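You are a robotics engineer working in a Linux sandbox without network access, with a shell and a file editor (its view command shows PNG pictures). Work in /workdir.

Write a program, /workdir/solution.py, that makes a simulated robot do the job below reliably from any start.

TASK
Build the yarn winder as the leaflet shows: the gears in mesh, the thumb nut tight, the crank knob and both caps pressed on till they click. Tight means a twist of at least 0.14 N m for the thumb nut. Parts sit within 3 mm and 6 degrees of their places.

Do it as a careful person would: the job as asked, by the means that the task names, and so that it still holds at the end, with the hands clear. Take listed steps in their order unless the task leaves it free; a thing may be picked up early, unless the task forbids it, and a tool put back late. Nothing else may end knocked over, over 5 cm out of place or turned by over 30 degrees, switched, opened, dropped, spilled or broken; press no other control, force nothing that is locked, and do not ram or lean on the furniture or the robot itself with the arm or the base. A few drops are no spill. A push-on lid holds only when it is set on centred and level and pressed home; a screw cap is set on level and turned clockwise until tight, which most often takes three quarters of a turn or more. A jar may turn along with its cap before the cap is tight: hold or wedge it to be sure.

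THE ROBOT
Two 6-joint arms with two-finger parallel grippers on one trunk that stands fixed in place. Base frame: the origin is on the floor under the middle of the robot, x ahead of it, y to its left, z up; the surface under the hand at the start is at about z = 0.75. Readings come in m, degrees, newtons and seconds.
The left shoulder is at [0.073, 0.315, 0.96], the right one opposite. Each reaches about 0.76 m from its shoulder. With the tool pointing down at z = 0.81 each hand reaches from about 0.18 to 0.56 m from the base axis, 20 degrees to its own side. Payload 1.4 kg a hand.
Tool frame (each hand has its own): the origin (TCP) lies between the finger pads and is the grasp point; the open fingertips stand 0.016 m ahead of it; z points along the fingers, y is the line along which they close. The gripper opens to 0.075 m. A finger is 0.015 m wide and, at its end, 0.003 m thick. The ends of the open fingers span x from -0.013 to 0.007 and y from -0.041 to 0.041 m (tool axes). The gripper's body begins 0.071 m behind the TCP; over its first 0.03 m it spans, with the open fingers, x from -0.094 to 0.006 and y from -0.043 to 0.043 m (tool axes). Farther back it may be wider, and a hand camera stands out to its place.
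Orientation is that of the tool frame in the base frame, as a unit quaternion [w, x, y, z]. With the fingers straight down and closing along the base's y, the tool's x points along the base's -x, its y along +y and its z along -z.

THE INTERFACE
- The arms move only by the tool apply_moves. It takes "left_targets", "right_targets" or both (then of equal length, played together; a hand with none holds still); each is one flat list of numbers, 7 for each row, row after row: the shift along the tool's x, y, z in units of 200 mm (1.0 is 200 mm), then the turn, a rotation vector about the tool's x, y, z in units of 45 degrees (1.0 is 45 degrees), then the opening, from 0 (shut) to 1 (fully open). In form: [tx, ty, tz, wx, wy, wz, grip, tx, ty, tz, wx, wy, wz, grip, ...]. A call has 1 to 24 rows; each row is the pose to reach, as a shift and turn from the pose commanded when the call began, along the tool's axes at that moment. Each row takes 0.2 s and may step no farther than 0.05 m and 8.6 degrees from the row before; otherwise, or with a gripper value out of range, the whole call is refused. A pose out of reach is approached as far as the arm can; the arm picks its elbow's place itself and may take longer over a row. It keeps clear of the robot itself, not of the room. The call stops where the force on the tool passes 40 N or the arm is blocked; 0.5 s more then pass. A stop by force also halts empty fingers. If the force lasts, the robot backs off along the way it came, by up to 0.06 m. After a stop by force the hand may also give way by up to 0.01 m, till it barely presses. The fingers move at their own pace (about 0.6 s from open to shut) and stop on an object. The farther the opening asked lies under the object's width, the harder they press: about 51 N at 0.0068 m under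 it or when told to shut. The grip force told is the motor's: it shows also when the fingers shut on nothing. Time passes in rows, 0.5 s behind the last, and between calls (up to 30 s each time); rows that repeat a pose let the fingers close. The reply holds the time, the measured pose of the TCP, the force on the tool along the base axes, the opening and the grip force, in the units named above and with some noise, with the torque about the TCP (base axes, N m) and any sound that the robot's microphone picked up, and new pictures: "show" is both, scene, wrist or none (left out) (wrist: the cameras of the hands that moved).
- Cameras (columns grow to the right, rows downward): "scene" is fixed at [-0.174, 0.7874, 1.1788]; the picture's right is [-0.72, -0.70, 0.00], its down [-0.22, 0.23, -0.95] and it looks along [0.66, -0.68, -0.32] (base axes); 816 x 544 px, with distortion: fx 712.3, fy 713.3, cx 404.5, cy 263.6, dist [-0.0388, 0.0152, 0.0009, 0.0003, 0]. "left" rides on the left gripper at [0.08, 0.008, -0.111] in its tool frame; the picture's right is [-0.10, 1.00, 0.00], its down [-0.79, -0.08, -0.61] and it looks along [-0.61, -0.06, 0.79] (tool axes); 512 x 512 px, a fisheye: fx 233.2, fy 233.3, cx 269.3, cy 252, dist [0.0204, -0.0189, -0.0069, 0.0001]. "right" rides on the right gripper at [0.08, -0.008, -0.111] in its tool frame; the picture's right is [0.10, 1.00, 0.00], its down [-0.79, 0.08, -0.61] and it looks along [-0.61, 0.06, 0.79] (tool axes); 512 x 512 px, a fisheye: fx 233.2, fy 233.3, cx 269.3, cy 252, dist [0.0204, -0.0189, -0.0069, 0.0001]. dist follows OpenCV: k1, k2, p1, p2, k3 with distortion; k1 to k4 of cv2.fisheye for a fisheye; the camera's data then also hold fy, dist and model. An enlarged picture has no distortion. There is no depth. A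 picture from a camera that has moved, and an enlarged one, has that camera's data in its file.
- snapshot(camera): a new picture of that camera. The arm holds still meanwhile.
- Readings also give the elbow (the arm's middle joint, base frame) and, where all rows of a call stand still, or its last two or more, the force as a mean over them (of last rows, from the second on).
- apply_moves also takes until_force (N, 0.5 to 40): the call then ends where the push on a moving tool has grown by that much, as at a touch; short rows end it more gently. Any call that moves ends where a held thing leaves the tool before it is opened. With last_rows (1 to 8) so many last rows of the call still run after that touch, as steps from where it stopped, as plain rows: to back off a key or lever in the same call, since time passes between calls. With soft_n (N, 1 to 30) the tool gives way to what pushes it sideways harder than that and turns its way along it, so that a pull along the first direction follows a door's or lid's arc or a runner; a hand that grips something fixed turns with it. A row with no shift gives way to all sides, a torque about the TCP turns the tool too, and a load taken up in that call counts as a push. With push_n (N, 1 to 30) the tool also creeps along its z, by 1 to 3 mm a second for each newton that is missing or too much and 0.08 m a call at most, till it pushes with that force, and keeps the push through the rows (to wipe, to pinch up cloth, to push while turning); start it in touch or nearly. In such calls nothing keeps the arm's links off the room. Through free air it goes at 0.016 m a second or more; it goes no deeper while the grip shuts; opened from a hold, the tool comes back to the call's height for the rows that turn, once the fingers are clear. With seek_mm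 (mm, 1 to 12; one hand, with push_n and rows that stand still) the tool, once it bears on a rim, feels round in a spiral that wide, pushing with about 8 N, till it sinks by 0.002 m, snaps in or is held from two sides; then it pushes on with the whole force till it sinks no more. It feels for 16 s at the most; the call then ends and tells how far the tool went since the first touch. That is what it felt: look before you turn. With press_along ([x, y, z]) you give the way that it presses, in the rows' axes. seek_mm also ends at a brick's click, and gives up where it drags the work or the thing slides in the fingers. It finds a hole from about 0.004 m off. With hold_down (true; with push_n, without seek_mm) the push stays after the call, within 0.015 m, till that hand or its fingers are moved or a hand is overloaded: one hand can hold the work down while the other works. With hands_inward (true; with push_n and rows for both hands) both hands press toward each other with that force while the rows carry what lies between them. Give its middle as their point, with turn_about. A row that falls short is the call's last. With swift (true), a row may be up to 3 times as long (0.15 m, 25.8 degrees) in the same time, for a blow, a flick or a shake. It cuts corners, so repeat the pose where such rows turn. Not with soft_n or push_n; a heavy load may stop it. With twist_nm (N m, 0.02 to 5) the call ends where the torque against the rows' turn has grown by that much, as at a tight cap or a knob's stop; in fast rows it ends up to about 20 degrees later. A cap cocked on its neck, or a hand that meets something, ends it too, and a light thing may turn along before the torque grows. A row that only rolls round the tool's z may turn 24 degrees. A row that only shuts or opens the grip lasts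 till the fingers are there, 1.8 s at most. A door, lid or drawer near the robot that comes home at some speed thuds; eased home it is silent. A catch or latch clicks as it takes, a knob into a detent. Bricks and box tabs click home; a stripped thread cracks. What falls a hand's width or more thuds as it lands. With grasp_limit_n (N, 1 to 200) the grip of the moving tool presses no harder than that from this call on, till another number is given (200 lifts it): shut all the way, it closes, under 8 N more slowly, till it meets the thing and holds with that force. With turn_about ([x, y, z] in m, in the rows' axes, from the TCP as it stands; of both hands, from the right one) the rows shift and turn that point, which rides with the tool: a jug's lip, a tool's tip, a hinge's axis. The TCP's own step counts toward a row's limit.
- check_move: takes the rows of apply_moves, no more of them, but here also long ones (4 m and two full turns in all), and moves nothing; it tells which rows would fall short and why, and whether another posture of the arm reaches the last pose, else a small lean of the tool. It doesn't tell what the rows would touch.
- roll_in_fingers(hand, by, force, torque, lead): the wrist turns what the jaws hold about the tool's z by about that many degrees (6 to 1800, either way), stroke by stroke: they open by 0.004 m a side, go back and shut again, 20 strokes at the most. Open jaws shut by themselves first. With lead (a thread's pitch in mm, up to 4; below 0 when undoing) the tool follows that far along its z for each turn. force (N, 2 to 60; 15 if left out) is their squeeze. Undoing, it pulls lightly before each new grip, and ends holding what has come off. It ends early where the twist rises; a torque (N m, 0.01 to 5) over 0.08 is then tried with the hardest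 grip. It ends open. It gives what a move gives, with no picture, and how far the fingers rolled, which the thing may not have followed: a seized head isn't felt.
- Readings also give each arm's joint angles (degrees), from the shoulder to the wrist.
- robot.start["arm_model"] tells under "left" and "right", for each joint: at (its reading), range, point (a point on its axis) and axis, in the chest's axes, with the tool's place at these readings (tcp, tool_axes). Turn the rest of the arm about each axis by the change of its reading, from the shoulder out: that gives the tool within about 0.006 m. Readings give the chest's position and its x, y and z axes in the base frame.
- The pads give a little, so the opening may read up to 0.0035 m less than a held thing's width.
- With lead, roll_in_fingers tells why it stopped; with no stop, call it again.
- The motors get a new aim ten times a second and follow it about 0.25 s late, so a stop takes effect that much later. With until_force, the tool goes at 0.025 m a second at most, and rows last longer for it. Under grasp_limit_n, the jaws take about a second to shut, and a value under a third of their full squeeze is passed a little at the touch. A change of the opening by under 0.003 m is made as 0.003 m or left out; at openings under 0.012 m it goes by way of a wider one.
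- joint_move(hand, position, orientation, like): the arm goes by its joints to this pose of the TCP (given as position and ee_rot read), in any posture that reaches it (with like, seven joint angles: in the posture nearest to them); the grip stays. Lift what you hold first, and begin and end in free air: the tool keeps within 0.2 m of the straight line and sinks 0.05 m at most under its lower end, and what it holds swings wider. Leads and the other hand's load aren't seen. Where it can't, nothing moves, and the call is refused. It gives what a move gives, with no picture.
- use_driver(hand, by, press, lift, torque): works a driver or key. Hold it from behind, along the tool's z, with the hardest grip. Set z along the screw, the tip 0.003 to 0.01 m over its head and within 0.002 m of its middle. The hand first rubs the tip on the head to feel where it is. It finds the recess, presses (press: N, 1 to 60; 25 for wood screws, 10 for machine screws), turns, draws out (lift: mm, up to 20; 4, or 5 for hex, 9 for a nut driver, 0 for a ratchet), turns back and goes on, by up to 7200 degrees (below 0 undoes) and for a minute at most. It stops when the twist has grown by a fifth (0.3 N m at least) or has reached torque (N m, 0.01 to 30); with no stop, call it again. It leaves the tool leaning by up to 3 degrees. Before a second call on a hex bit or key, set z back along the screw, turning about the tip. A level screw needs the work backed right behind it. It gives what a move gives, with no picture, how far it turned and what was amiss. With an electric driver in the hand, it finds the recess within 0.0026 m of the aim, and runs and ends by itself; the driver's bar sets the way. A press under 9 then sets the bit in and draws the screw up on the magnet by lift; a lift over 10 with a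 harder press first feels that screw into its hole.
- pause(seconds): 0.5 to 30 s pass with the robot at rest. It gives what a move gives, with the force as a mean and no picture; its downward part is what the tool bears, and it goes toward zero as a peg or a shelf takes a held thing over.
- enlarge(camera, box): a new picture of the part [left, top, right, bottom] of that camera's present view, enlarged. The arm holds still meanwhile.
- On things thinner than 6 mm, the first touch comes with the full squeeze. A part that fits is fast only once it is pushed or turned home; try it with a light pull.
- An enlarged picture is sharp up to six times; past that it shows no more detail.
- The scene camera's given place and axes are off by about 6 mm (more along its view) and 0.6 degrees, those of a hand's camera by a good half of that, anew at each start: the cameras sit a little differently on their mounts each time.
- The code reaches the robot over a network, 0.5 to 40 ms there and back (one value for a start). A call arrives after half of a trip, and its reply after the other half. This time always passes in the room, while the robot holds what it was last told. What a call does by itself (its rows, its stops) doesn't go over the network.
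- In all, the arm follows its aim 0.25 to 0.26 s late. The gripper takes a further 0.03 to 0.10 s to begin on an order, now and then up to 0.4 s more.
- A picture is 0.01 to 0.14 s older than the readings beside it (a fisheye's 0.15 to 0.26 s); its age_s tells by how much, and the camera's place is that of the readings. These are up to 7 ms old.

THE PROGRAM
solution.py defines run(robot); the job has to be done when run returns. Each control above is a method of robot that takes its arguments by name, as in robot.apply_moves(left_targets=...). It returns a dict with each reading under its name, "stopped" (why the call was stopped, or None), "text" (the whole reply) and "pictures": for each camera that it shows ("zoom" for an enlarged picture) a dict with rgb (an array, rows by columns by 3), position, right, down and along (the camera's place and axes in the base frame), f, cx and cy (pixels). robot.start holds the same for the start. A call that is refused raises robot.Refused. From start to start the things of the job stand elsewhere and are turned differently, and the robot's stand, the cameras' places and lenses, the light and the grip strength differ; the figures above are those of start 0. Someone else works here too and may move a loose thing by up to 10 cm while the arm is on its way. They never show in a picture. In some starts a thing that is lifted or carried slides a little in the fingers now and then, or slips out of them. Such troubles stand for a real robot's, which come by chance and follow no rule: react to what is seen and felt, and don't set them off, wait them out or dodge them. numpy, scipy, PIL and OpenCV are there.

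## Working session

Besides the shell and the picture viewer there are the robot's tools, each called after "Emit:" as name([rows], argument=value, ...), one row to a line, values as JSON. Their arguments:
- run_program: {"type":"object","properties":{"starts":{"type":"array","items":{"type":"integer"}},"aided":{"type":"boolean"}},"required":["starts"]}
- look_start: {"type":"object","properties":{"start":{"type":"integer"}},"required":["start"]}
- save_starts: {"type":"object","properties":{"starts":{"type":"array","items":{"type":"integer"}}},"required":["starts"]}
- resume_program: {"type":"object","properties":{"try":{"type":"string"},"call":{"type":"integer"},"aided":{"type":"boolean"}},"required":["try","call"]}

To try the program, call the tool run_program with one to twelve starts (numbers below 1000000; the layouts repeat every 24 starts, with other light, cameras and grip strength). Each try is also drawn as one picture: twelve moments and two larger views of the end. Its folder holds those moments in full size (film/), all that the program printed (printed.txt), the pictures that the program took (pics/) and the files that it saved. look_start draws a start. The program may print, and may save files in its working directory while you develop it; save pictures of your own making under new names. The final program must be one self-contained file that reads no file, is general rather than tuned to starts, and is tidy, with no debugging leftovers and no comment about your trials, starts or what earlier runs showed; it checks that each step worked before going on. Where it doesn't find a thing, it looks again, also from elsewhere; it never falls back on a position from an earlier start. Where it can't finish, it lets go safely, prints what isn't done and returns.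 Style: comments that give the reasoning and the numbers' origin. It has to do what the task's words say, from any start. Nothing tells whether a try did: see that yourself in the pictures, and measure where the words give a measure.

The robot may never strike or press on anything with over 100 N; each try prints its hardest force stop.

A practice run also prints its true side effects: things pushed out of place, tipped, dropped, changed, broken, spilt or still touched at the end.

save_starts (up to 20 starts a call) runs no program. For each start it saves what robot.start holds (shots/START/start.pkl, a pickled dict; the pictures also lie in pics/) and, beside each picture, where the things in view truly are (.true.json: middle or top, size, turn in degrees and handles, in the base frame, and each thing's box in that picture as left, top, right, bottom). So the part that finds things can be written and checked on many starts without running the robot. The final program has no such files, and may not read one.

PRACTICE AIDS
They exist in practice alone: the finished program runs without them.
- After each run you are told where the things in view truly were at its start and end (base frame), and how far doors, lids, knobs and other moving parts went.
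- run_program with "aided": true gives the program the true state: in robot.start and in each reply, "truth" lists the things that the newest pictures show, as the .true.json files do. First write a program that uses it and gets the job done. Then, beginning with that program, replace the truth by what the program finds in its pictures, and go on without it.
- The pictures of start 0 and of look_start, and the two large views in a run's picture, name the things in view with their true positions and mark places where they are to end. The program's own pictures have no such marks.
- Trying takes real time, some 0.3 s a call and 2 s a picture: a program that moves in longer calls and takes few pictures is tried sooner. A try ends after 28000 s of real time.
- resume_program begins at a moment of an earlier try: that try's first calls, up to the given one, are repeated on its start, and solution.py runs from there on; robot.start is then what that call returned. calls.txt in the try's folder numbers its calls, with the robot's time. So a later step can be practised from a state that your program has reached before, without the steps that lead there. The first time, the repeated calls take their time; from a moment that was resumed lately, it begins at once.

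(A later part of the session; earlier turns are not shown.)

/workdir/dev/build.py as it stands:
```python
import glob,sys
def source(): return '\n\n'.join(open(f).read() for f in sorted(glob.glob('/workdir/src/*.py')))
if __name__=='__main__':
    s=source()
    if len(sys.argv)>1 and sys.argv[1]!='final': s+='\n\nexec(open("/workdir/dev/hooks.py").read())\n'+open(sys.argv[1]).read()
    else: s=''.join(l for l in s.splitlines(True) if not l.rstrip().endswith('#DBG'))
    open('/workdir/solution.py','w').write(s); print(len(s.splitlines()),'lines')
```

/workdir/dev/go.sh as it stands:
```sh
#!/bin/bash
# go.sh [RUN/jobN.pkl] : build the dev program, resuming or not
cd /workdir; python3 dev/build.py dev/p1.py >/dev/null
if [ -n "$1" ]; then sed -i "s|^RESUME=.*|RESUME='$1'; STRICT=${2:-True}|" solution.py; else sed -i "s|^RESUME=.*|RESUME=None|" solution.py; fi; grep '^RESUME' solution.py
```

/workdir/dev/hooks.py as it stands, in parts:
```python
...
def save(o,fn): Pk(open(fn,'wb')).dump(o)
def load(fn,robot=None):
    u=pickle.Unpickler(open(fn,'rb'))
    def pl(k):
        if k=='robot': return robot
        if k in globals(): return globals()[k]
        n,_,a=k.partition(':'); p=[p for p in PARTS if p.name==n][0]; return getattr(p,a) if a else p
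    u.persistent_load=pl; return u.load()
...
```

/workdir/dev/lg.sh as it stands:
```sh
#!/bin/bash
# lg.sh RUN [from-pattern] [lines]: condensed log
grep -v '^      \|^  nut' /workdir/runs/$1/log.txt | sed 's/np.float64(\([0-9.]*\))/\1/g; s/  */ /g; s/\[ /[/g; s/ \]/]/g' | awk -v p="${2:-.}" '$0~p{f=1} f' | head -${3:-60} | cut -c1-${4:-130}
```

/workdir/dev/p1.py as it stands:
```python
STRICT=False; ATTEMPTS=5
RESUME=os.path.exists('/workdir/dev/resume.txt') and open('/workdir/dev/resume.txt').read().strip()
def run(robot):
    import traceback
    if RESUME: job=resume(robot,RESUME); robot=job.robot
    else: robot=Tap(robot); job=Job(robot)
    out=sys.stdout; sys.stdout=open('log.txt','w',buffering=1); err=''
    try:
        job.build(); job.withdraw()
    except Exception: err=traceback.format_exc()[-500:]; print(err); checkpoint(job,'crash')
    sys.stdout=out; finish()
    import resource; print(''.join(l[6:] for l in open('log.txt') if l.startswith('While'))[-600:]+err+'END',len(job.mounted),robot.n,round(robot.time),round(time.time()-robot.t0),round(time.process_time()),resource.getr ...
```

Emit:
run_program(starts=[24018,48019,72020,96021,120004,144022,168017,192009,216007,240023])

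```text
start 24018: the program ran to its end; ended at 2422 s after 1165 calls; force stops 0; side effects: none; picture: runs/048_start24018/film.png
truly, at the start (base frame, m): yarn winder base middle [0.491, 0.055, 0.827], turned 111.0 degrees; large gear middle [0.525, 0.438, 0.77], turned -39.0 degrees; medium gear middle [0.394, 0.261, 0.767], turned -171.0 degrees; small gear middle [0.517, 0.281, 0.779], turned -1.0 degrees; yarn plate middle [0.466, -0.3, 0.766], turned -113.0 degrees; winding cone middle [0.567, -0.181, 0.8], turned -11.0 degrees; tall yarn guide middle [0.558, -0.263, 0.814], turned -88.0 degrees; short yarn guide middle [0.56, -0.323, 0.794], turned -88.0 degrees; thumb nut middle [0.354, 0.396, 0.765], turned 3.0 degrees; axle cap middle [0.365, 0.469, 0.756], turned -44.0 degrees; crank knob middle [0.346, 0.206, 0.76], turned 161.0 degrees; cone cap middle [0.334, -0.084, 0.756], turned -45.0 degrees; gear board middle [0.455, 0.345, 0.754], turned -90.0 degrees; cone board middle [0.463, -0.256, 0.762], turned -88.0 degrees
truly, at the end (base frame, m): yarn winder base middle [0.491, 0.055, 0.827], turned 112.0 degrees; large gear middle [0.524, -0.027, 0.787], turned -104.0 degrees; medium gear middle [0.498, 0.038, 0.784], turned 42.0 degrees; small gear middle [0.482, 0.076, 0.796], turned -29.0 degrees; yarn plate middle [0.482, 0.076, 0.815], turned -29.0 degrees; winding cone middle [0.483, 0.076, 0.853], turned 16.0 degrees; tall yarn guide middle [0.457, 0.14, 0.81], turned -68.0 degrees; short yarn guide middle [0.421, 0.163, 0.79], turned -68.0 degrees; thumb nut middle [0.524, -0.027, 0.805], turned -38.0 degrees; axle cap middle [0.498, 0.038, 0.8], turned 142.0 degrees; crank knob middle [0.516, -0.059, 0.807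], turned 43.0 degrees; cone cap middle [0.483, 0.076, 0.903], turned -21.0 degrees; gear board middle [0.455, 0.345, 0.754], turned -90.0 degrees; cone board middle [0.461, -0.256, 0.762], turned -89.0 degrees
While fitting the thumb nut: the thumb nut is not where it was.
While fitting the crank knob: the crank knob does not find its peg.
The yarn winder is built.

start 48019: the program ran to its end; ended at 1869 s after 923 calls; force stops 0; side effects: none; picture: runs/048_start48019/film.png
truly, at the start (base frame, m): yarn winder base middle [0.528, 0.024, 0.827], turned -87.0 degrees; large gear middle [0.495, 0.414, 0.767], turned -13.0 degrees; medium gear middle [0.347, 0.249, 0.767], turned 110.0 degrees; small gear middle [0.531, 0.249, 0.779], turned -80.0 degrees; yarn plate middle [0.318, -0.121, 0.763], turned 83.0 degrees; winding cone middle [0.551, -0.224, 0.8], turned -13.0 degrees; tall yarn guide middle [0.527, -0.288, 0.814], turned -98.0 degrees; short yarn guide middle [0.519, -0.348, 0.794], turned -98.0 degrees; thumb nut middle [0.435, 0.3, 0.765], turned -61.0 degrees; axle cap middle [0.368, 0.328, 0.764], turned -131.0 degrees; crank knob middle [0.373, 0.182, 0.763], turned -44.0 degrees; cone cap middle [0.321, -0.261, 0.764], turned 8.0 degrees; gear board middle [0.453, 0.294, 0.754], turned -93.0 degrees; cone board middle [0.434, -0.265, 0.762], turned -98.0 degrees
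truly, at the end (base frame, m): yarn winder base middle [0.526, 0.024, 0.827], turned -87.0 degrees; large gear middle [0.522, 0.112, 0.787], turned 129.0 degrees; medium gear middle [0.525, 0.042, 0.784], turned -164.0 degrees; small gear middle [0.527, 0.001, 0.796], turned -127.0 degrees; yarn plate middle [0.527, 0.001, 0.815], turned -7.0 degrees; winding cone middle [0.526, 0.001, 0.853], turned 32.0 degrees; tall yarn guide middle [0.53, -0.067, 0.81], turned 93.0 degrees; short yarn guide middle [0.557, -0.101, 0.79], turned -87.0 degrees; thumb nut middle [0.522, 0.112, 0.805], turned 153.0 degrees; axle cap middle [0.525, 0.042, 0.8], turned -56.0 degrees; crank knob middle [0.501, 0.138, 0.807], turned 82.0 degrees; cone cap middle [0.527, 0.001, 0.903], turned -12.0 degrees; cone board middle [0.433, -0.265, 0.762], turned -98.0 degrees; gear board middle [0.453, 0.294, 0.754], turned -93.0 degrees
While fitting the axle cap: the axle cap is not where it was.
The yarn winder is built.

start 72020: the program ran to its end; ended at 1597 s after 818 calls; force stops 0; side effects: none; picture: runs/048_start72020/film.png
truly, at the start (base frame, m): yarn winder base middle [0.394, 0.114, 0.827], turned -22.0 degrees; large gear middle [0.431, 0.507, 0.768], turned -151.0 degrees; medium gear middle [0.297, 0.408, 0.767], turned -49.0 degrees; small gear middle [0.313, 0.321, 0.779], turned -178.0 degrees; yarn plate middle [0.35, -0.265, 0.766], turned 32.0 degrees; winding cone middle [0.485, -0.142, 0.8], turned -107.0 degrees; tall yarn guide middle [0.477, -0.215, 0.814], turned -84.0 degrees; short yarn guide middle [0.484, -0.275, 0.794], turned -84.0 degrees; thumb nut middle [0.331, 0.524, 0.757], turned -144.0 degrees; axle cap middle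 [0.392, 0.409, 0.764], turned -73.0 degrees; crank knob middle [0.332, 0.274, 0.76], turned 32.0 degrees; cone cap middle [0.414, -0.124, 0.764], turned 104.0 degrees; gear board middle [0.405, 0.395, 0.754], turned -90.0 degrees; cone board middle [0.382, -0.216, 0.762], turned -84.0 degrees; yarn winder leaflet middle [0.677, 0.213, 0.883], turned -90.0 degrees
truly, at the end (base frame, m): yarn winder base middle [0.394, 0.116, 0.827], turned -23.0 degrees; large gear middle [0.313, 0.15, 0.787], turned 136.0 degrees; medium gear middle [0.378, 0.123, 0.784], turned 165.0 degrees; small gear middle [0.415, 0.107, 0.796], turned 43.0 degrees; yarn plate middle [0.415, 0.107, 0.815], turned 42.0 degrees; winding cone middle [0.415, 0.107, 0.853], turned -115.0 degrees; tall yarn guide middle [0.478, 0.08, 0.81], turned -22.0 degrees; short yarn guide middle [0.52, 0.089, 0.79], turned -23.0 degrees; thumb nut middle [0.313, 0.151, 0.805], turned 98.0 degrees; axle cap middle [0.378, 0.123, 0.8], turned 112.0 degrees; crank knob middle [0.289, 0.173, 0.807], turned 103.0 degrees; cone cap middle [0.415, 0.107, 0.903], turned 112.0 degrees; gear board middle [0.405, 0.395, 0.754], turned -90.0 degrees; cone board middle [0.381, -0.216, 0.762], turned -84.0 degrees
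The yarn winder is built.

start 96021: the program ran to its end; ended at 2062 s after 1034 calls; force stops 0; side effects: none; picture: runs/048_start96021/film.png
truly, at the start (base frame, m): yarn winder base middle [0.418, 0.122, 0.827], turned 178.0 degrees; large gear middle [0.436, 0.51, 0.768], turned 164.0 degrees; medium gear middle [0.316, 0.27, 0.763], turned -84.0 degrees; small gear middle [0.469, 0.271, 0.771], turned 94.0 degrees; yarn plate middle [0.302, -0.203, 0.766], turned -73.0 degrees; winding cone middle [0.478, -0.286, 0.768], turned -14.0 degrees; tall yarn guide middle [0.513, -0.131, 0.814], turned -83.0 degrees; short yarn guide middle [0.521, -0.19, 0.794], turned -83.0 degrees; thumb nut middle [0.392, 0.404, 0.765], turned -131.0 degrees; axle cap middle [0.497, 0.39, 0.764], turned -48.0 degrees; crank knob middle [0.325, 0.34, 0.779], turned 90.0 degrees; cone cap middle [0.267, -0.063, 0.756], turned -168.0 degrees; cone board middle [0.418, -0.132, 0.762], turned -83.0 degrees; gear board middle [0.405, 0.395, 0.754], turned -90.0 degrees; yarn winder leaflet middle [0.685, 0.103, 0.883], turned -91.0 degrees
truly, at the end (base frame, m): yarn winder base middle [0.417, 0.119, 0.827], turned 177.0 degrees; large gear middle [0.505, 0.115, 0.787], turned 67.0 degrees; medium gear middle [0.435, 0.118, 0.784], turned -45.0 degrees; small gear middle [0.394, 0.12, 0.796], turned -102.0 degrees; yarn plate middle [0.394, 0.12, 0.815], turned 18.0 degrees; winding cone middle [0.394, 0.12, 0.853], turned -89.0 degrees; tall yarn guide middle [0.325, 0.124, 0.81], turned 177.0 degrees; short yarn guide middle [0.289, 0.101, 0.79], turned -3.0 degrees; thumb nut middle [0.505, 0.115, 0.805], turned 113.0 degrees; axle cap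 middle [0.435, 0.119, 0.8], turned -78.0 degrees; crank knob middle [0.518, 0.145, 0.807], turned 126.0 degrees; cone cap middle [0.394, 0.121, 0.903], turned -29.0 degrees; gear board middle [0.405, 0.395, 0.754], turned -90.0 degrees; cone board middle [0.417, -0.132, 0.762], turned -83.0 degrees
While fitting the axle cap: the fingers have missed the axle cap.
The yarn winder is built.

start 120004: the program ran to its end; ended at 2371 s after 1166 calls; force stops 0; side effects: none; picture: runs/048_start120004/film.png
truly, at the start (base frame, m): yarn winder base middle [0.481, -0.157, 0.827], turned 20.0 degrees; large gear middle [0.571, 0.183, 0.77], turned 173.0 degrees; medium gear middle [0.534, 0.088, 0.767], turned -89.0 degrees; small gear middle [0.578, 0.018, 0.771], turned -158.0 degrees; yarn plate middle [0.415, -0.516, 0.766], turned -48.0 degrees; winding cone middle [0.647, -0.389, 0.768], turned 60.0 degrees; tall yarn guide middle [0.571, -0.433, 0.814], turned -94.0 degrees; short yarn guide middle [0.567, -0.493, 0.794], turned -94.0 degrees; thumb nut middle [0.486, 0.2, 0.765], turned 91.0 degrees; axle cap middle [0.465, 0.255, 0.76], turned -70.0 degrees; crank knob middle [0.464, 0.034, 0.763], turned -136.0 degrees; cone cap middle [0.454, -0.321, 0.764], turned -81.0 degrees; cone board middle [0.476, -0.417, 0.762], turned -94.0 degrees; gear board middle [0.538, 0.148, 0.754], turned -89.0 degrees
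truly, at the end (base frame, m): yarn winder base middle [0.471, -0.15, 0.827], turned 19.0 degrees; large gear middle [0.388, -0.178, 0.787], turned 164.0 degrees; medium gear middle [0.454, -0.155, 0.784], turned -92.0 degrees; small gear middle [0.493, -0.142, 0.796], turned 132.0 degrees; yarn plate middle [0.492, -0.142, 0.815], turned -168.0 degrees; winding cone middle [0.492, -0.142, 0.853], turned -172.0 degrees; tall yarn guide middle [0.558, -0.12, 0.81], turned -162.0 degrees; short yarn guide middle [0.583, -0.085, 0.79], turned -161.0 degrees; thumb nut middle [0.387, -0.178, 0.805], turned 51.0 degrees; axle cap middle [0.454, -0.155, 0.8], turned 164.0 degrees; crank knob middle [0.356, -0.168, 0.807], turned -176.0 degrees; cone cap middle [0.493, -0.142, 0.903], turned -57.0 degrees; cone board middle [0.474, -0.416, 0.762], turned -93.0 degrees
While fitting the large gear: the large gear has slipped out.
The yarn winder is built.

start 144022: the program ran to its end; ended at 1980 s after 911 calls; force stops 0; side effects: none; picture: runs/048_start144022/film.png
truly, at the start (base frame, m): yarn winder base middle [0.554, -0.005, 0.827], turned -93.0 degrees; large gear middle [0.528, 0.329, 0.77], turned -168.0 degrees; medium gear middle [0.39, 0.243, 0.767], turned -82.0 degrees; small gear middle [0.503, 0.212, 0.779], turned 33.0 degrees; yarn plate middle [0.541, -0.248, 0.766], turned 165.0 degrees; winding cone middle [0.677, -0.259, 0.768], turned 79.0 degrees; tall yarn guide middle [0.579, -0.324, 0.814], turned -100.0 degrees; short yarn guide middle [0.568, -0.383, 0.794], turned -100.0 degrees; thumb nut middle [0.58, 0.422, 0.757], turned 161.0 degrees; axle cap middle [0.409, 0.403, 0.76], turned 58.0 degrees;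 crank knob middle [0.555, 0.161, 0.76], turned 35.0 degrees; cone cap middle [0.388, -0.181, 0.764], turned -126.0 degrees; gear board middle [0.505, 0.295, 0.754], turned -90.0 degrees; cone board middle [0.487, -0.297, 0.762], turned -100.0 degrees
truly, at the end (base frame, m): 
While fitting the thumb nut: the thumb nut does not go down.
While fitting the thumb nut: neither arm can handle the thumb nut as it lies.
While fitting the thumb nut: neither arm can handle the thumb nut as it lies.
While fitting the thumb nut: neither arm can handle the thumb nut as it lies.
While fitting the thumb nut: neither arm can handle the thumb nut as it lies.
While fitting the thumb nut: neither arm can handle the thumb nut as it lies.
Not fitted: thumb nut, axle cap, crank knob, yarn plate, winding cone, cone cap, short yarn guide, tall yarn guide.

start 168017: the program ran to its end; ended at 1781 s after 868 calls; force stops 0; side effects: none; picture: runs/048_start168017/film.png
truly, at the start (base frame, m): yarn winder base middle [0.485, -0.049, 0.827], turned -87.0 degrees; large gear middle [0.512, 0.358, 0.768], turned 147.0 degrees; medium gear middle [0.479, 0.165, 0.767], turned 7.0 degrees; small gear middle [0.54, 0.18, 0.779], turned -90.0 degrees; yarn plate middle [0.407, -0.329, 0.766], turned 99.0 degrees; winding cone middle [0.629, -0.261, 0.768], turned -88.0 degrees; tall yarn guide middle [0.548, -0.333, 0.814], turned -86.0 degrees; short yarn guide middle [0.552, -0.393, 0.794], turned -86.0 degrees; thumb nut middle [0.355, 0.282, 0.765], turned 163.0 degrees; axle cap middle [0.362, 0.361, 0.759], turned 3.0 degrees; crank knob middle [0.373, 0.114, 0.76], turned 167.0 degrees; cone cap middle [0.317, -0.33, 0.761], turned -79.0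 degrees; gear board middle [0.455, 0.245, 0.754], turned -90.0 degrees; cone board middle [0.453, -0.329, 0.762], turned -86.0 degrees; yarn winder leaflet middle [0.708, 0.036, 0.883], turned -89.0 degrees
truly, at the end (base frame, m): yarn winder base middle [0.484, -0.047, 0.827], turned -87.0 degrees; large gear middle [0.479, 0.04, 0.787], turned 98.0 degrees; medium gear middle [0.483, -0.03, 0.784], turned -70.0 degrees; small gear middle [0.485, -0.071, 0.796], turned -95.0 degrees; yarn plate middle [0.485, -0.071, 0.815], turned 146.0 degrees; winding cone middle [0.485, -0.071, 0.853], turned -48.0 degrees; tall yarn guide middle [0.489, -0.139, 0.81], turned 94.0 degrees; short yarn guide middle [0.517, -0.173, 0.79], turned -87.0 degrees; thumb nut middle [0.479, 0.04, 0.805], turned 30.0 degrees; axle cap middle [0.483, -0.03, 0.8], turned -145.0 degrees; crank knob middle [0.474, 0.073, 0.807], turned 132.0 degrees; cone cap middle [0.485, -0.071, 0.903], turned 54.0 degrees; cone board middle [0.452, -0.329, 0.762], turned -87.0 degrees; gear board middle [0.455, 0.245, 0.754], turned -90.0 degrees
The yarn winder is built.

start 192009: the program ran to its end; ended at 1987 s after 1010 calls; force stops 0; side effects: none; picture: runs/048_start192009/film.png
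truly, at the start (base frame, m): yarn winder base middle [0.452, 0.089, 0.827], turned -22.0 degrees; large gear middle [0.535, 0.483, 0.77], turned 139.0 degrees; medium gear middle [0.379, 0.25, 0.759], turned 89.0 degrees; small gear middle [0.442, 0.328, 0.779], turned -180.0 degrees; yarn plate middle [0.342, -0.24, 0.766], turned -153.0 degrees; winding cone middle [0.511, -0.334, 0.768], turned 4.0 degrees; tall yarn guide middle [0.542, -0.186, 0.814], turned -91.0 degrees; short yarn guide middle [0.541, -0.246, 0.794], turned -91.0 degrees; thumb nut middle [0.387, 0.505, 0.76], turned 124.0 degrees; axle cap middle [0.435, 0.442, 0.764], turned -60.0 degrees; crank knob middle [0.515, 0.28, 0.76], turned -135.0 degrees; cone cap middle [0.335, -0.093, 0.764], turned -92.0 degrees; gear board middle [0.455, 0.395, 0.754], turned -90.0 degrees; cone board middle [0.447, -0.175, 0.762], turned -91.0 degrees
truly, at the end (base frame, m): yarn winder base middle [0.452, 0.088, 0.827], turned -23.0 degrees; large gear middle [0.371, 0.122, 0.787], turned 139.0 degrees; medium gear middle [0.436, 0.095, 0.784], turned -37.0 degrees; small gear middle [0.473, 0.079, 0.796], turned 79.0 degrees; yarn plate middle [0.474, 0.079, 0.815], turned -161.0 degrees; winding cone middle [0.473, 0.079, 0.853], turned 51.0 degrees; tall yarn guide middle [0.536, 0.053, 0.81], turned -23.0 degrees; short yarn guide middle [0.578, 0.062, 0.79], turned -23.0 degrees; thumb nut middle [0.371, 0.123, 0.805], turned 7.0 degrees; axle cap middle [0.436, 0.095, 0.8], turned 133.0 degrees; crank knob middle [0.346, 0.144, 0.807], turned 114.0 degrees; cone cap middle [0.473, 0.079, 0.903], turned -67.0 degrees; gear board middle [0.455, 0.395, 0.754], turned -90.0 degrees; cone board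 middle [0.445, -0.175, 0.762], turned -91.0 degrees
While fitting the medium gear: the medium gear is not where it was.
The yarn winder is built.

start 216007: the program ran to its end; ended at 2006 s after 978 calls; force stops 0; side effects: none; picture: runs/048_start216007/film.png
truly, at the start (base frame, m): yarn winder base middle [0.466, 0.078, 0.827], turned 130.0 degrees; large gear middle [0.554, 0.434, 0.77], turned -24.0 degrees; medium gear middle [0.562, 0.301, 0.767], turned -96.0 degrees; small gear middle [0.441, 0.277, 0.779], turned 75.0 degrees; yarn plate middle [0.392, -0.308, 0.766], turned 4.0 degrees; winding cone middle [0.639, -0.083, 0.768], turned 136.0 degrees; tall yarn guide middle [0.595, -0.206, 0.814], turned -74.0 degrees; short yarn guide middle [0.612, -0.263, 0.794], turned -74.0 degrees; thumb nut middle [0.416, 0.439, 0.765], turned -154.0 degrees; axle cap middle [0.472, 0.343, 0.764], turned -122.0 degrees; crank knob middle [0.393, 0.263, 0.768], turned 4.0 degrees; cone cap middle [0.56, -0.251, 0.764], turned -90.0 degrees; gear board middle [0.509, 0.346, 0.754], turned -92.0 degrees; cone board middle [0.501, -0.222, 0.762], turned -74.0 degrees
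truly, at the end (base frame, m): yarn winder base middle [0.457, 0.076, 0.827], turned 131.0 degrees; large gear middle [0.515, 0.01, 0.787], turned -117.0 degrees; medium gear middle [0.468, 0.063, 0.784], turned -100.0 degrees; small gear middle [0.442, 0.094, 0.796], turned -156.0 degrees; yarn plate middle [0.442, 0.094, 0.815], turned 144.0 degrees; winding cone middle [0.442, 0.094, 0.853], turned 164.0 degrees; tall yarn guide middle [0.397, 0.146, 0.81], turned -49.0 degrees; short yarn guide middle [0.355, 0.156, 0.79], turned -49.0 degrees; thumb nut middle [0.515, 0.009, 0.805], turned 160.0 degrees; crank knob middle [0.499, -0.02, 0.807], turned -142.0 degrees; cone cap middle [0.442, 0.094, 0.903], turned -76.0 degrees; gear board middle [0.509, 0.346, 0.754], turned -92.0 degrees; cone board middle [0.5, -0.222, 0.762], turned -74.0 degrees
While fitting the winding cone: the winding cone has slipped out.
The yarn winder is built.

start 240023: the program ran to its end; ended at 2187 s after 1051 calls; force stops 0; side effects: none; picture: runs/048_start240023/film.png
truly, at the start (base frame, m): yarn winder base middle [0.492, -0.109, 0.827], turned -176.0 degrees; large gear middle [0.555, 0.328, 0.77], turned -148.0 degrees; medium gear middle [0.485, 0.173, 0.767], turned -131.0 degrees; small gear middle [0.568, 0.193, 0.779], turned 72.0 degrees; yarn plate middle [0.468, -0.426, 0.766], turned 13.0 degrees; winding cone middle [0.639, -0.268, 0.8], turned -72.0 degrees; tall yarn guide middle [0.639, -0.346, 0.814], turned -93.0 degrees; short yarn guide middle [0.636, -0.406, 0.794], turned -93.0 degrees; thumb nut middle [0.423, 0.253, 0.765], turned -44.0 degrees; axle cap middle [0.451, 0.383, 0.756], turned -171.0 degrees;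 crank knob middle [0.387, 0.201, 0.767], turned 173.0 degrees; cone cap middle [0.443, -0.3, 0.764], turned -170.0 degrees; gear board middle [0.496, 0.248, 0.754], turned -86.0 degrees; cone board middle [0.545, -0.331, 0.762], turned -93.0 degrees
truly, at the end (base frame, m): yarn winder base middle [0.487, -0.109, 0.827], turned -177.0 degrees; large gear middle [0.575, -0.104, 0.787], turned -173.0 degrees; medium gear middle [0.505, -0.108, 0.784], turned 148.0 degrees; small gear middle [0.464, -0.111, 0.796], turned -38.0 degrees; yarn plate middle [0.464, -0.11, 0.815], turned 22.0 degrees; winding cone middle [0.464, -0.111, 0.853], turned -52.0 degrees; tall yarn guide middle [0.395, -0.115, 0.81], turned 4.0 degrees; short yarn guide middle [0.362, -0.142, 0.79], turned 3.0 degrees; thumb nut middle [0.575, -0.104, 0.805], turned -53.0 degrees; axle cap middle [0.505, -0.108, 0.8], turned -99.0 degrees; crank knob middle [0.542, -0.108, 0.807], turned 106.0 degrees; cone cap middle [0.464, -0.111, 0.903], turned -166.0 degrees; cone board middle [0.543, -0.33, 0.762], turned -93.0 degrees; gear board middle [0.496, 0.248, 0.754], turned -86.0 degrees
The yarn winder is built.
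```

```bash
cd /workdir; python3 - <<'E'
from PIL import Image,ImageDraw
import glob,json,numpy as np
n=144022; p=np.array((.556,.084,.81))
fs=sorted(glob.glob(f'runs/048_start{n}/pics/*zoom.png'),key=lambda f:int(f.split('/')[-1].split('_')[0]))
good=[]
for k,f in enumerate(fs):
    d=json.load(open(f[:-3]+'json')); v=p-d['position']
    X=np.array([v@d['right'],v@d['down'],v@d['along']]); u=X[:2]/X[2]*d['f']+[d['cx'],d['cy']]
    if X[2]>0 and abs(u-256).max()<150 and d['f']/X[2]>3000: good.append(f)
print(len(fs),[f.split('/')[-1].split('_')[0] for f in good])
good=[f for f in good if int(f.split('/')[-1].split('_')[0])>290][:18]
M=Image.new('RGB',(1500,750))
for i,f in enumerate(good):
    im=Image.open(f).convert('RGB').resize((250,250)); ImageDraw.Draw(im).text((4,4),f.split('/')[-1],fill='cyan'); M.paste(im,(i%6*250,i//6*250))
M.save('m0.png')
E
```

```text
212 ['197', '198', '202', '203', '213', '218', '298', '299', '314', '361', '365', '495', '499', '628', '632', '759', '763', '889', '893']
```

View /workdir/m0.png

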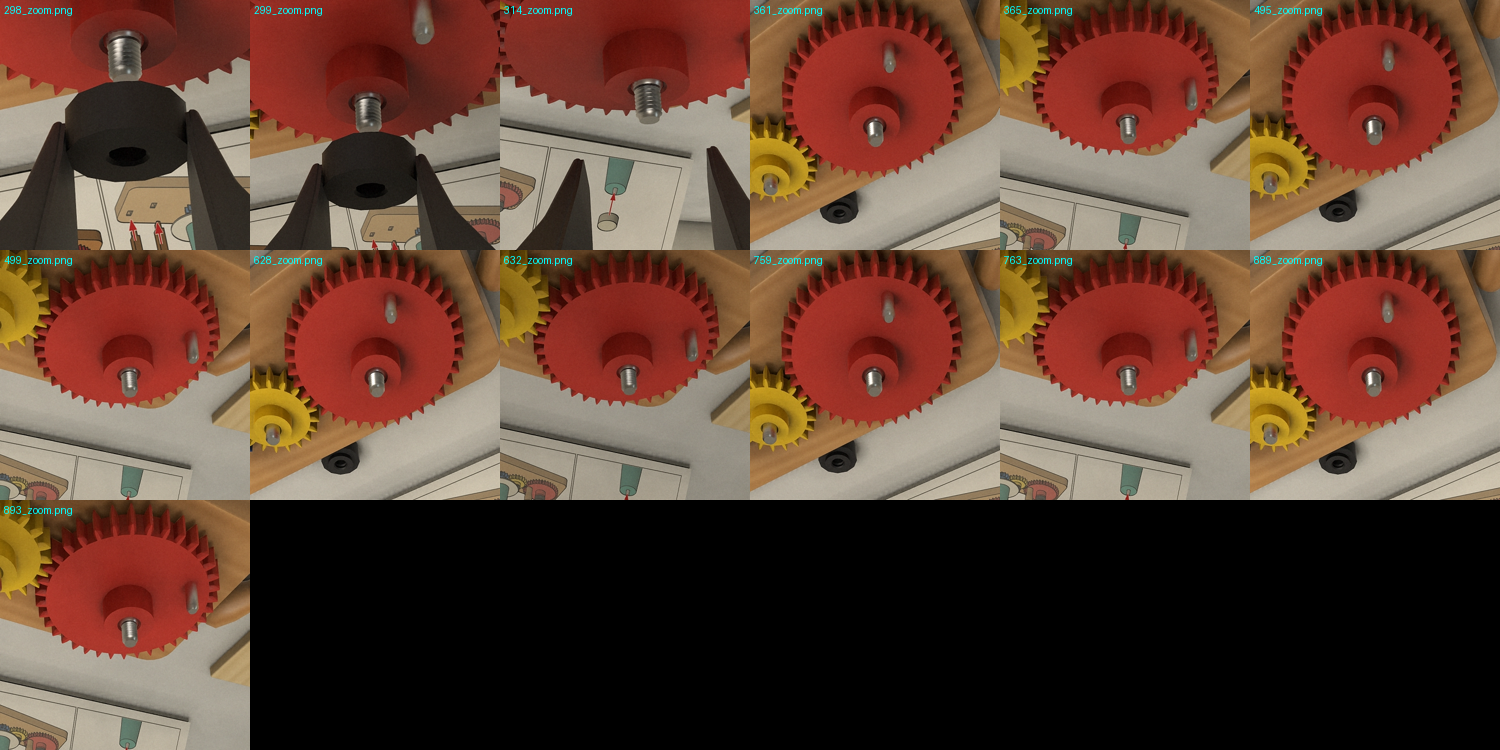

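```bash
cd /workdir; dev/go.sh; sed -i 's/^STRICT=False; ATTEMPTS=5/STRICT=True; ATTEMPTS=5/' solution.py; grep '^STRICT' solution.py; cat runs/048_start144022/calls.txt | sed -n 296,315p | tr '\n' ';'
```

```text
RESUME=None
STRICT=True; ATTEMPTS=5
296 602.1 s apply_moves;297 602.1 s snapshot;298 605.1 s apply_moves;299 605.1 s snapshot;300 609.1 s apply_moves;301 609.1 s snapshot;302 612.2 s apply_moves;303 612.2 s snapshot;304 615.6 s apply_moves;305 615.6 s snapshot;306 619.1 s apply_moves;307 619.1 s snapshot;308 622.1 s apply_moves;309 622.1 s snapshot;310 625.5 s apply_moves;311 625.5 s snapshot;312 627.4 s apply_moves;313 643.7 s apply_moves;314 645.6 s apply_moves;315 645.6 s enlarge;
```

Emit:
run_program(starts=[144022])

```text
start 144022: the program ran to its end; ended at 1791 s after 873 calls; force stops 0; side effects: none; picture: runs/049_start144022/film.png
truly, at the start (base frame, m): yarn winder base middle [0.554, -0.005, 0.827], turned -93.0 degrees; large gear middle [0.528, 0.329, 0.77], turned -168.0 degrees; medium gear middle [0.39, 0.243, 0.767], turned -82.0 degrees; small gear middle [0.503, 0.212, 0.779], turned 33.0 degrees; yarn plate middle [0.541, -0.248, 0.766], turned 165.0 degrees; winding cone middle [0.677, -0.259, 0.768], turned 79.0 degrees; tall yarn guide middle [0.579, -0.324, 0.814], turned -100.0 degrees; short yarn guide middle [0.568, -0.383, 0.794], turned -100.0 degrees; thumb nut middle [0.58, 0.422, 0.757], turned 161.0 degrees; axle cap middle [0.409, 0.403, 0.76], turned 58.0 degrees; crank knob middle [0.555, 0.161, 0.76], turned 35.0 degrees; cone cap middle [0.388, -0.181, 0.764], turned -126.0 degrees; gear board middle [0.505, 0.295, 0.754], turned -90.0 degrees; cone board middle [0.487, -0.297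, 0.762], turned -100.0 degrees
truly, at the end (base frame, m): yarn winder base middle [0.55, -0.006, 0.827], turned -95.0 degrees; large gear middle [0.558, 0.082, 0.787], turned 136.0 degrees; medium gear middle [0.551, 0.011, 0.784], turned -158.0 degrees; small gear middle [0.547, -0.029, 0.796], turned 19.0 degrees; yarn plate middle [0.547, -0.029, 0.815], turned -161.0 degrees; winding cone middle [0.547, -0.029, 0.853], turned 94.0 degrees; tall yarn guide middle [0.541, -0.097, 0.81], turned -95.0 degrees; short yarn guide middle [0.563, -0.135, 0.79], turned -95.0 degrees; thumb nut middle [0.558, 0.082, 0.805], turned 56.0 degrees; axle cap middle [0.551, 0.012, 0.8], turned -15.0 degrees; crank knob middle [0.534, 0.105, 0.807], turned -19.0 degrees; cone cap middle [0.548, -0.029, 0.903], turned -32.0 degrees; cone board middle [0.486, -0.297, 0.762], turned -100.0 degrees; gear board middle [0.505, 0.295, 0.754], turned -90.0 degrees
END 11 873 1791 2137 164 404
```

```bash
cd /workdir && cp bak/final_b.py solution.py; dev/lg.sh 049_start144022 'grasp thumb nut' 16; grep '^  nut' runs/049_start144022/log.txt | head -2; echo; sed -n 255,295p runs/048_start144022/calls.txt | awk '{printf "%s %s %s; ",$1,$2,substr($4,1,3)}'; echo; echo peck heights of the nut; for r in runs/04[3-69]_start*; do awk -v r=${r#runs/} '/^grasp/{n=($0~/thumb nut/)} n&&/peck|lower/{gsub(/[][]/," "); if($1=="peck")s=s" p("$3","$4","$5")"; else s=s" L("$4","$5","$6")"} /^  nut 0/{gsub(/[][]/," "); print r,s,"seen",$7; exit}' $r/log.txt; done | cut -c1-190 | tail -32
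```

```text
grasp thumb nut left 1 30.0 1.54
 lies [-0.01 0.08 0.61 0.18 0.05 0.53] 0.86
 gripped [-0.11 0.23 0.26] 26.2 27.0
 flipped? 0.85 0.67
 held [0.15 -0.11 0.04 -0.17 0.01 0.06] 0.85
 flipped? 0.82 0.63
 held [-0.28 0.03 0.36 0.02 0.01 -0.01] 0.82
 base [2.05 -0.08 0.05] [-0.05 0.03 0.09] 0.74
 peck along/side/z [-0.01 3.13 0.21] [-0. 3.] 2.5 
 peck along/side/z [0.12 0.07 -1.77] [0. 0.] 2.5 
 lower 7.0 3.5 [1.14 -0.92 7.25 -0.31 0.02 0.05] 
 lower 7.25 0 [0.58 0.07 7.78 -0.23 -0.01 0.11] 
screw left 40.0 120.0
 base [-0.87 -0.61 -0.31] [0.07 -0.01 -0.18] 0.76
 base [0.06 -0.22 0.16] [0.05 0.03 -0.08] 0.76
 base [0.18 -0.11 -0.1] [0.05 0.02 0.06] 0.74
  nut 0 0.0 7.78 [ 0.19  0.16  7.74  0.01  0.16 -0.21] 0.85
  nut 3 355.74 6.51 [ 0.2   0.12  6.5  -0.06  0.08  0.7 ] 0.88

255 524.5 enl; 256 524.6 enl; 257 524.6 enl; 258 528.5 app; 259 532.4 app; 260 536.4 app; 261 540.3 app; 262 544.2 app; 263 545.4 app; 264 547.1 app; 265 548.6 app; 266 550.4 app; 267 553.4 app; 268 555.7 app; 269 557.9 app; 270 557.9 enl; 271 557.9 enl; 272 561.0 app; 273 562.7 app; 274 567.3 app; 275 569.8 app; 276 569.8 sna; 277 572.4 app; 278 572.4 sna; 279 575.3 app; 280 575.3 sna; 281 579.1 app; 282 579.1 sna; 283 582.2 app; 284 582.3 sna; 285 585.6 app; 286 585.6 sna; 287 589.0 app; 288 589.0 sna; 289 591.9 app; 290 592.0 sna; 291 595.1 app; 292 595.1 sna; 293 597.0 app; 294 599.6 app; 295 599.6 sna; 
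peck heights of the nut
043_start42  p(-0.81,4.04,-0.64) p(-1.22,-0.91,-2.88) L(0.08,-0.46,6.2) L(0.4,0.24,7.2) seen 7.
044_start33  p(-0.79,2.58,-0.45) p(-0.63,-0.42,-1.87) L(0.68,-0.21,7.23) L(0.2,0.57,7.9) seen 7.47
044_start34  p(-0.7,2.3,-0.64) p(0.8,-0.52,-2.) p(5.52,1.21,-2.49) L(-0.23,-0.73,6.8) L(0.56,-0.53,7.86) seen 7.85
044_start36  p(-1.13,1.13,-2.48) p(-1.01,1.07,-2.5) p(-0.97,0.5,-2.24) p(-2.55,0.41,-2.25) p(-0.66,-0.71,-2.26) p(-3.42,-0.61,0.03) p(-0.48,0.32,-1.96) L(0.25,-0.76,7.18) L(0.09,-1.08,7.58) 
044_start39  p(-0.8,2.46,0.31) p(0.72,-0.01,-2.02) L(0.39,-0.25,7.16) L(0.59,0.32,7.3) seen 7.22
044_start43  p(-1.53,3.41,-0.35) p(-0.78,-0.19,-2.69) L(1.08,0.39,6.5) L(0.67,0.72,7.13) seen 7.88
044_start46  p(1.49,0.48,-2.08) p(-2.83,0.62,0.03) p(-0.23,0.44,0.16) p(1.86,-0.14,-2.55) L(0.29,0.05,7.56) L(1.25,0.2,7.59) seen 7.78
044_start47  p(-0.65,2.39,0.2) p(1.62,0.46,-2.02) L(0.09,-1.16,7.1) L(1.51,-2.25,8.73) seen 7.63
044_start50  p(0.58,2.38,-2.3) p(-2.53,-0.13,-4.65) L(0.72,0.48,4.55) L(0.7,0.4,4.95) seen 6.09
044_start51  p(-0.44,0.56,-3.11) p(-2.41,1.26,-1.13) p(-1.82,-0.51,-2.93) L(1.18,-0.09,6.17) L(0.73,-0.08,6.69) seen 7.27
044_start59  p(-1.12,2.76,-0.06) p(-0.54,-0.5,-2.22) L(1.,0.,7.34) L(0.85,-0.17,8.04) seen 7.31
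045_start37  p(-0.8,2.84,-0.66) p(-0.83,0.36,-2.33) L(-0.07,-0.4,7.18) L(0.37,-0.55,7.65) seen 7.85
045_start38  p(-0.31,2.3,-0.96) p(0.94,0.23,-2.7) L(0.98,-2.01,6.72) L(0.66,0.39,7.73) seen 7.6
045_start40  p(-1.23,3.73,-0.09) p(1.,-0.5,-1.66) L(-0.05,-1.32,7.14) L(0.69,-1.12,8.36) seen 7.59
045_start44  p(0.49,2.47,-0.12) p(0.24,-0.17,-2.34) L(-0.22,-0.01,7.06) L(0.15,0.02,7.36) seen 7.31
045_start45  p(-1.25,2.72,-0.32) p(-0.13,0.34,-2.79) L(0.59,0.1,6.52) L(0.71,0.5,7.12) seen 7.33
045_start48  p(0.14,2.88,0.42) p(1.07,-0.76,-1.9) L(0.74,-1.25,7.4) L(1.1,-0.86,7.94) seen 7.75
045_start52  p(0.56,1.12,-2.25) p(2.17,1.65,-2.11) p(-4.56,-1.16,0.08) p(-1.61,-0.65,-0.06) p(2.34,2.16,-2.2) L(-0.85,-0.16,7.02) L(-1.12,-1.48,7.85) seen 7.66
045_start53  p(0.75,2.31,-1.03) p(-0.31,-0.22,-3.23) L(0.77,0.31,5.97) L(0.27,0.71,6.35) seen 6.81
045_start58  p(-1.53,2.27,0.01) p(1.62,0.46,-2.62) L(0.26,-1.59,6.67) L(0.89,-1.,7.98) seen 7.91
045_start75  p(-0.75,2.73,-0.83) p(-0.36,0.16,-2.7) L(1.03,0.04,6.49) L(0.32,0.07,7.3) seen 7.71
046_start49  p(-1.05,2.9,-1.33) p(-0.59,0.47,-3.55) L(0.57,-0.19,5.81) L(0.25,-0.23,6.58) seen 7.47
046_start54  p(0.78,3.44,-1.23) p(-1.18,-2.31,-2.78) L(-0.55,0.38,6.) L(-1.91,-0.42,7.14) seen 7.55
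046_start55  p(-0.99,1.95,-0.55) p(0.27,-0.22,-2.47) L(-0.1,-0.64,6.85) L(0.61,-0.55,7.55) seen 7.62
046_start56  p(0.62,1.85,0.25) p(0.16,-0.39,-1.8) L(0.52,-0.85,7.12) L(0.89,-0.61,7.86) seen 7.55
046_start57  p(1.06,3.63,-0.97) p(-2.37,-0.82,-0.98) p(0.76,-0.58,-3.18) L(0.36,-0.12,6.21) L(0.15,0.1,6.43) seen 7.34
046_start60  p(-0.33,2.71,-0.33) p(-0.1,0.29,-2.44) L(-0.01,-0.37,6.75) L(0.04,-0.09,7.14) seen 7.45
046_start65  p(-1.14,3.56,-0.88) p(-0.81,-0.21,-3.11) L(0.98,0.56,6.19) L(0.46,0.63,6.68) seen 7.66
046_start70  p(-0.55,2.57,0.03) p(1.43,0.46,-1.79) L(0.29,-0.93,7.18) L(0.52,-0.18,7.72) seen 7.78
046_start71  p(-1.02,2.47,-0.08) p(1.57,-0.13,-2.69) L(0.04,-1.13,6.59) L(0.75,-0.08,8.03) seen 7.78
046_start76  p(-1.15,4.18,0.14) p(1.76,-0.79,-2.23) L(-0.36,-0.01,7.04) L(0.48,0.28,7.81) seen 7.58
049_start144022  p(-0.01,3.13,0.21) p(0.12,0.07,-1.77) L(1.14,-0.92,7.25) L(0.58,0.07,7.78) seen 7.74
```

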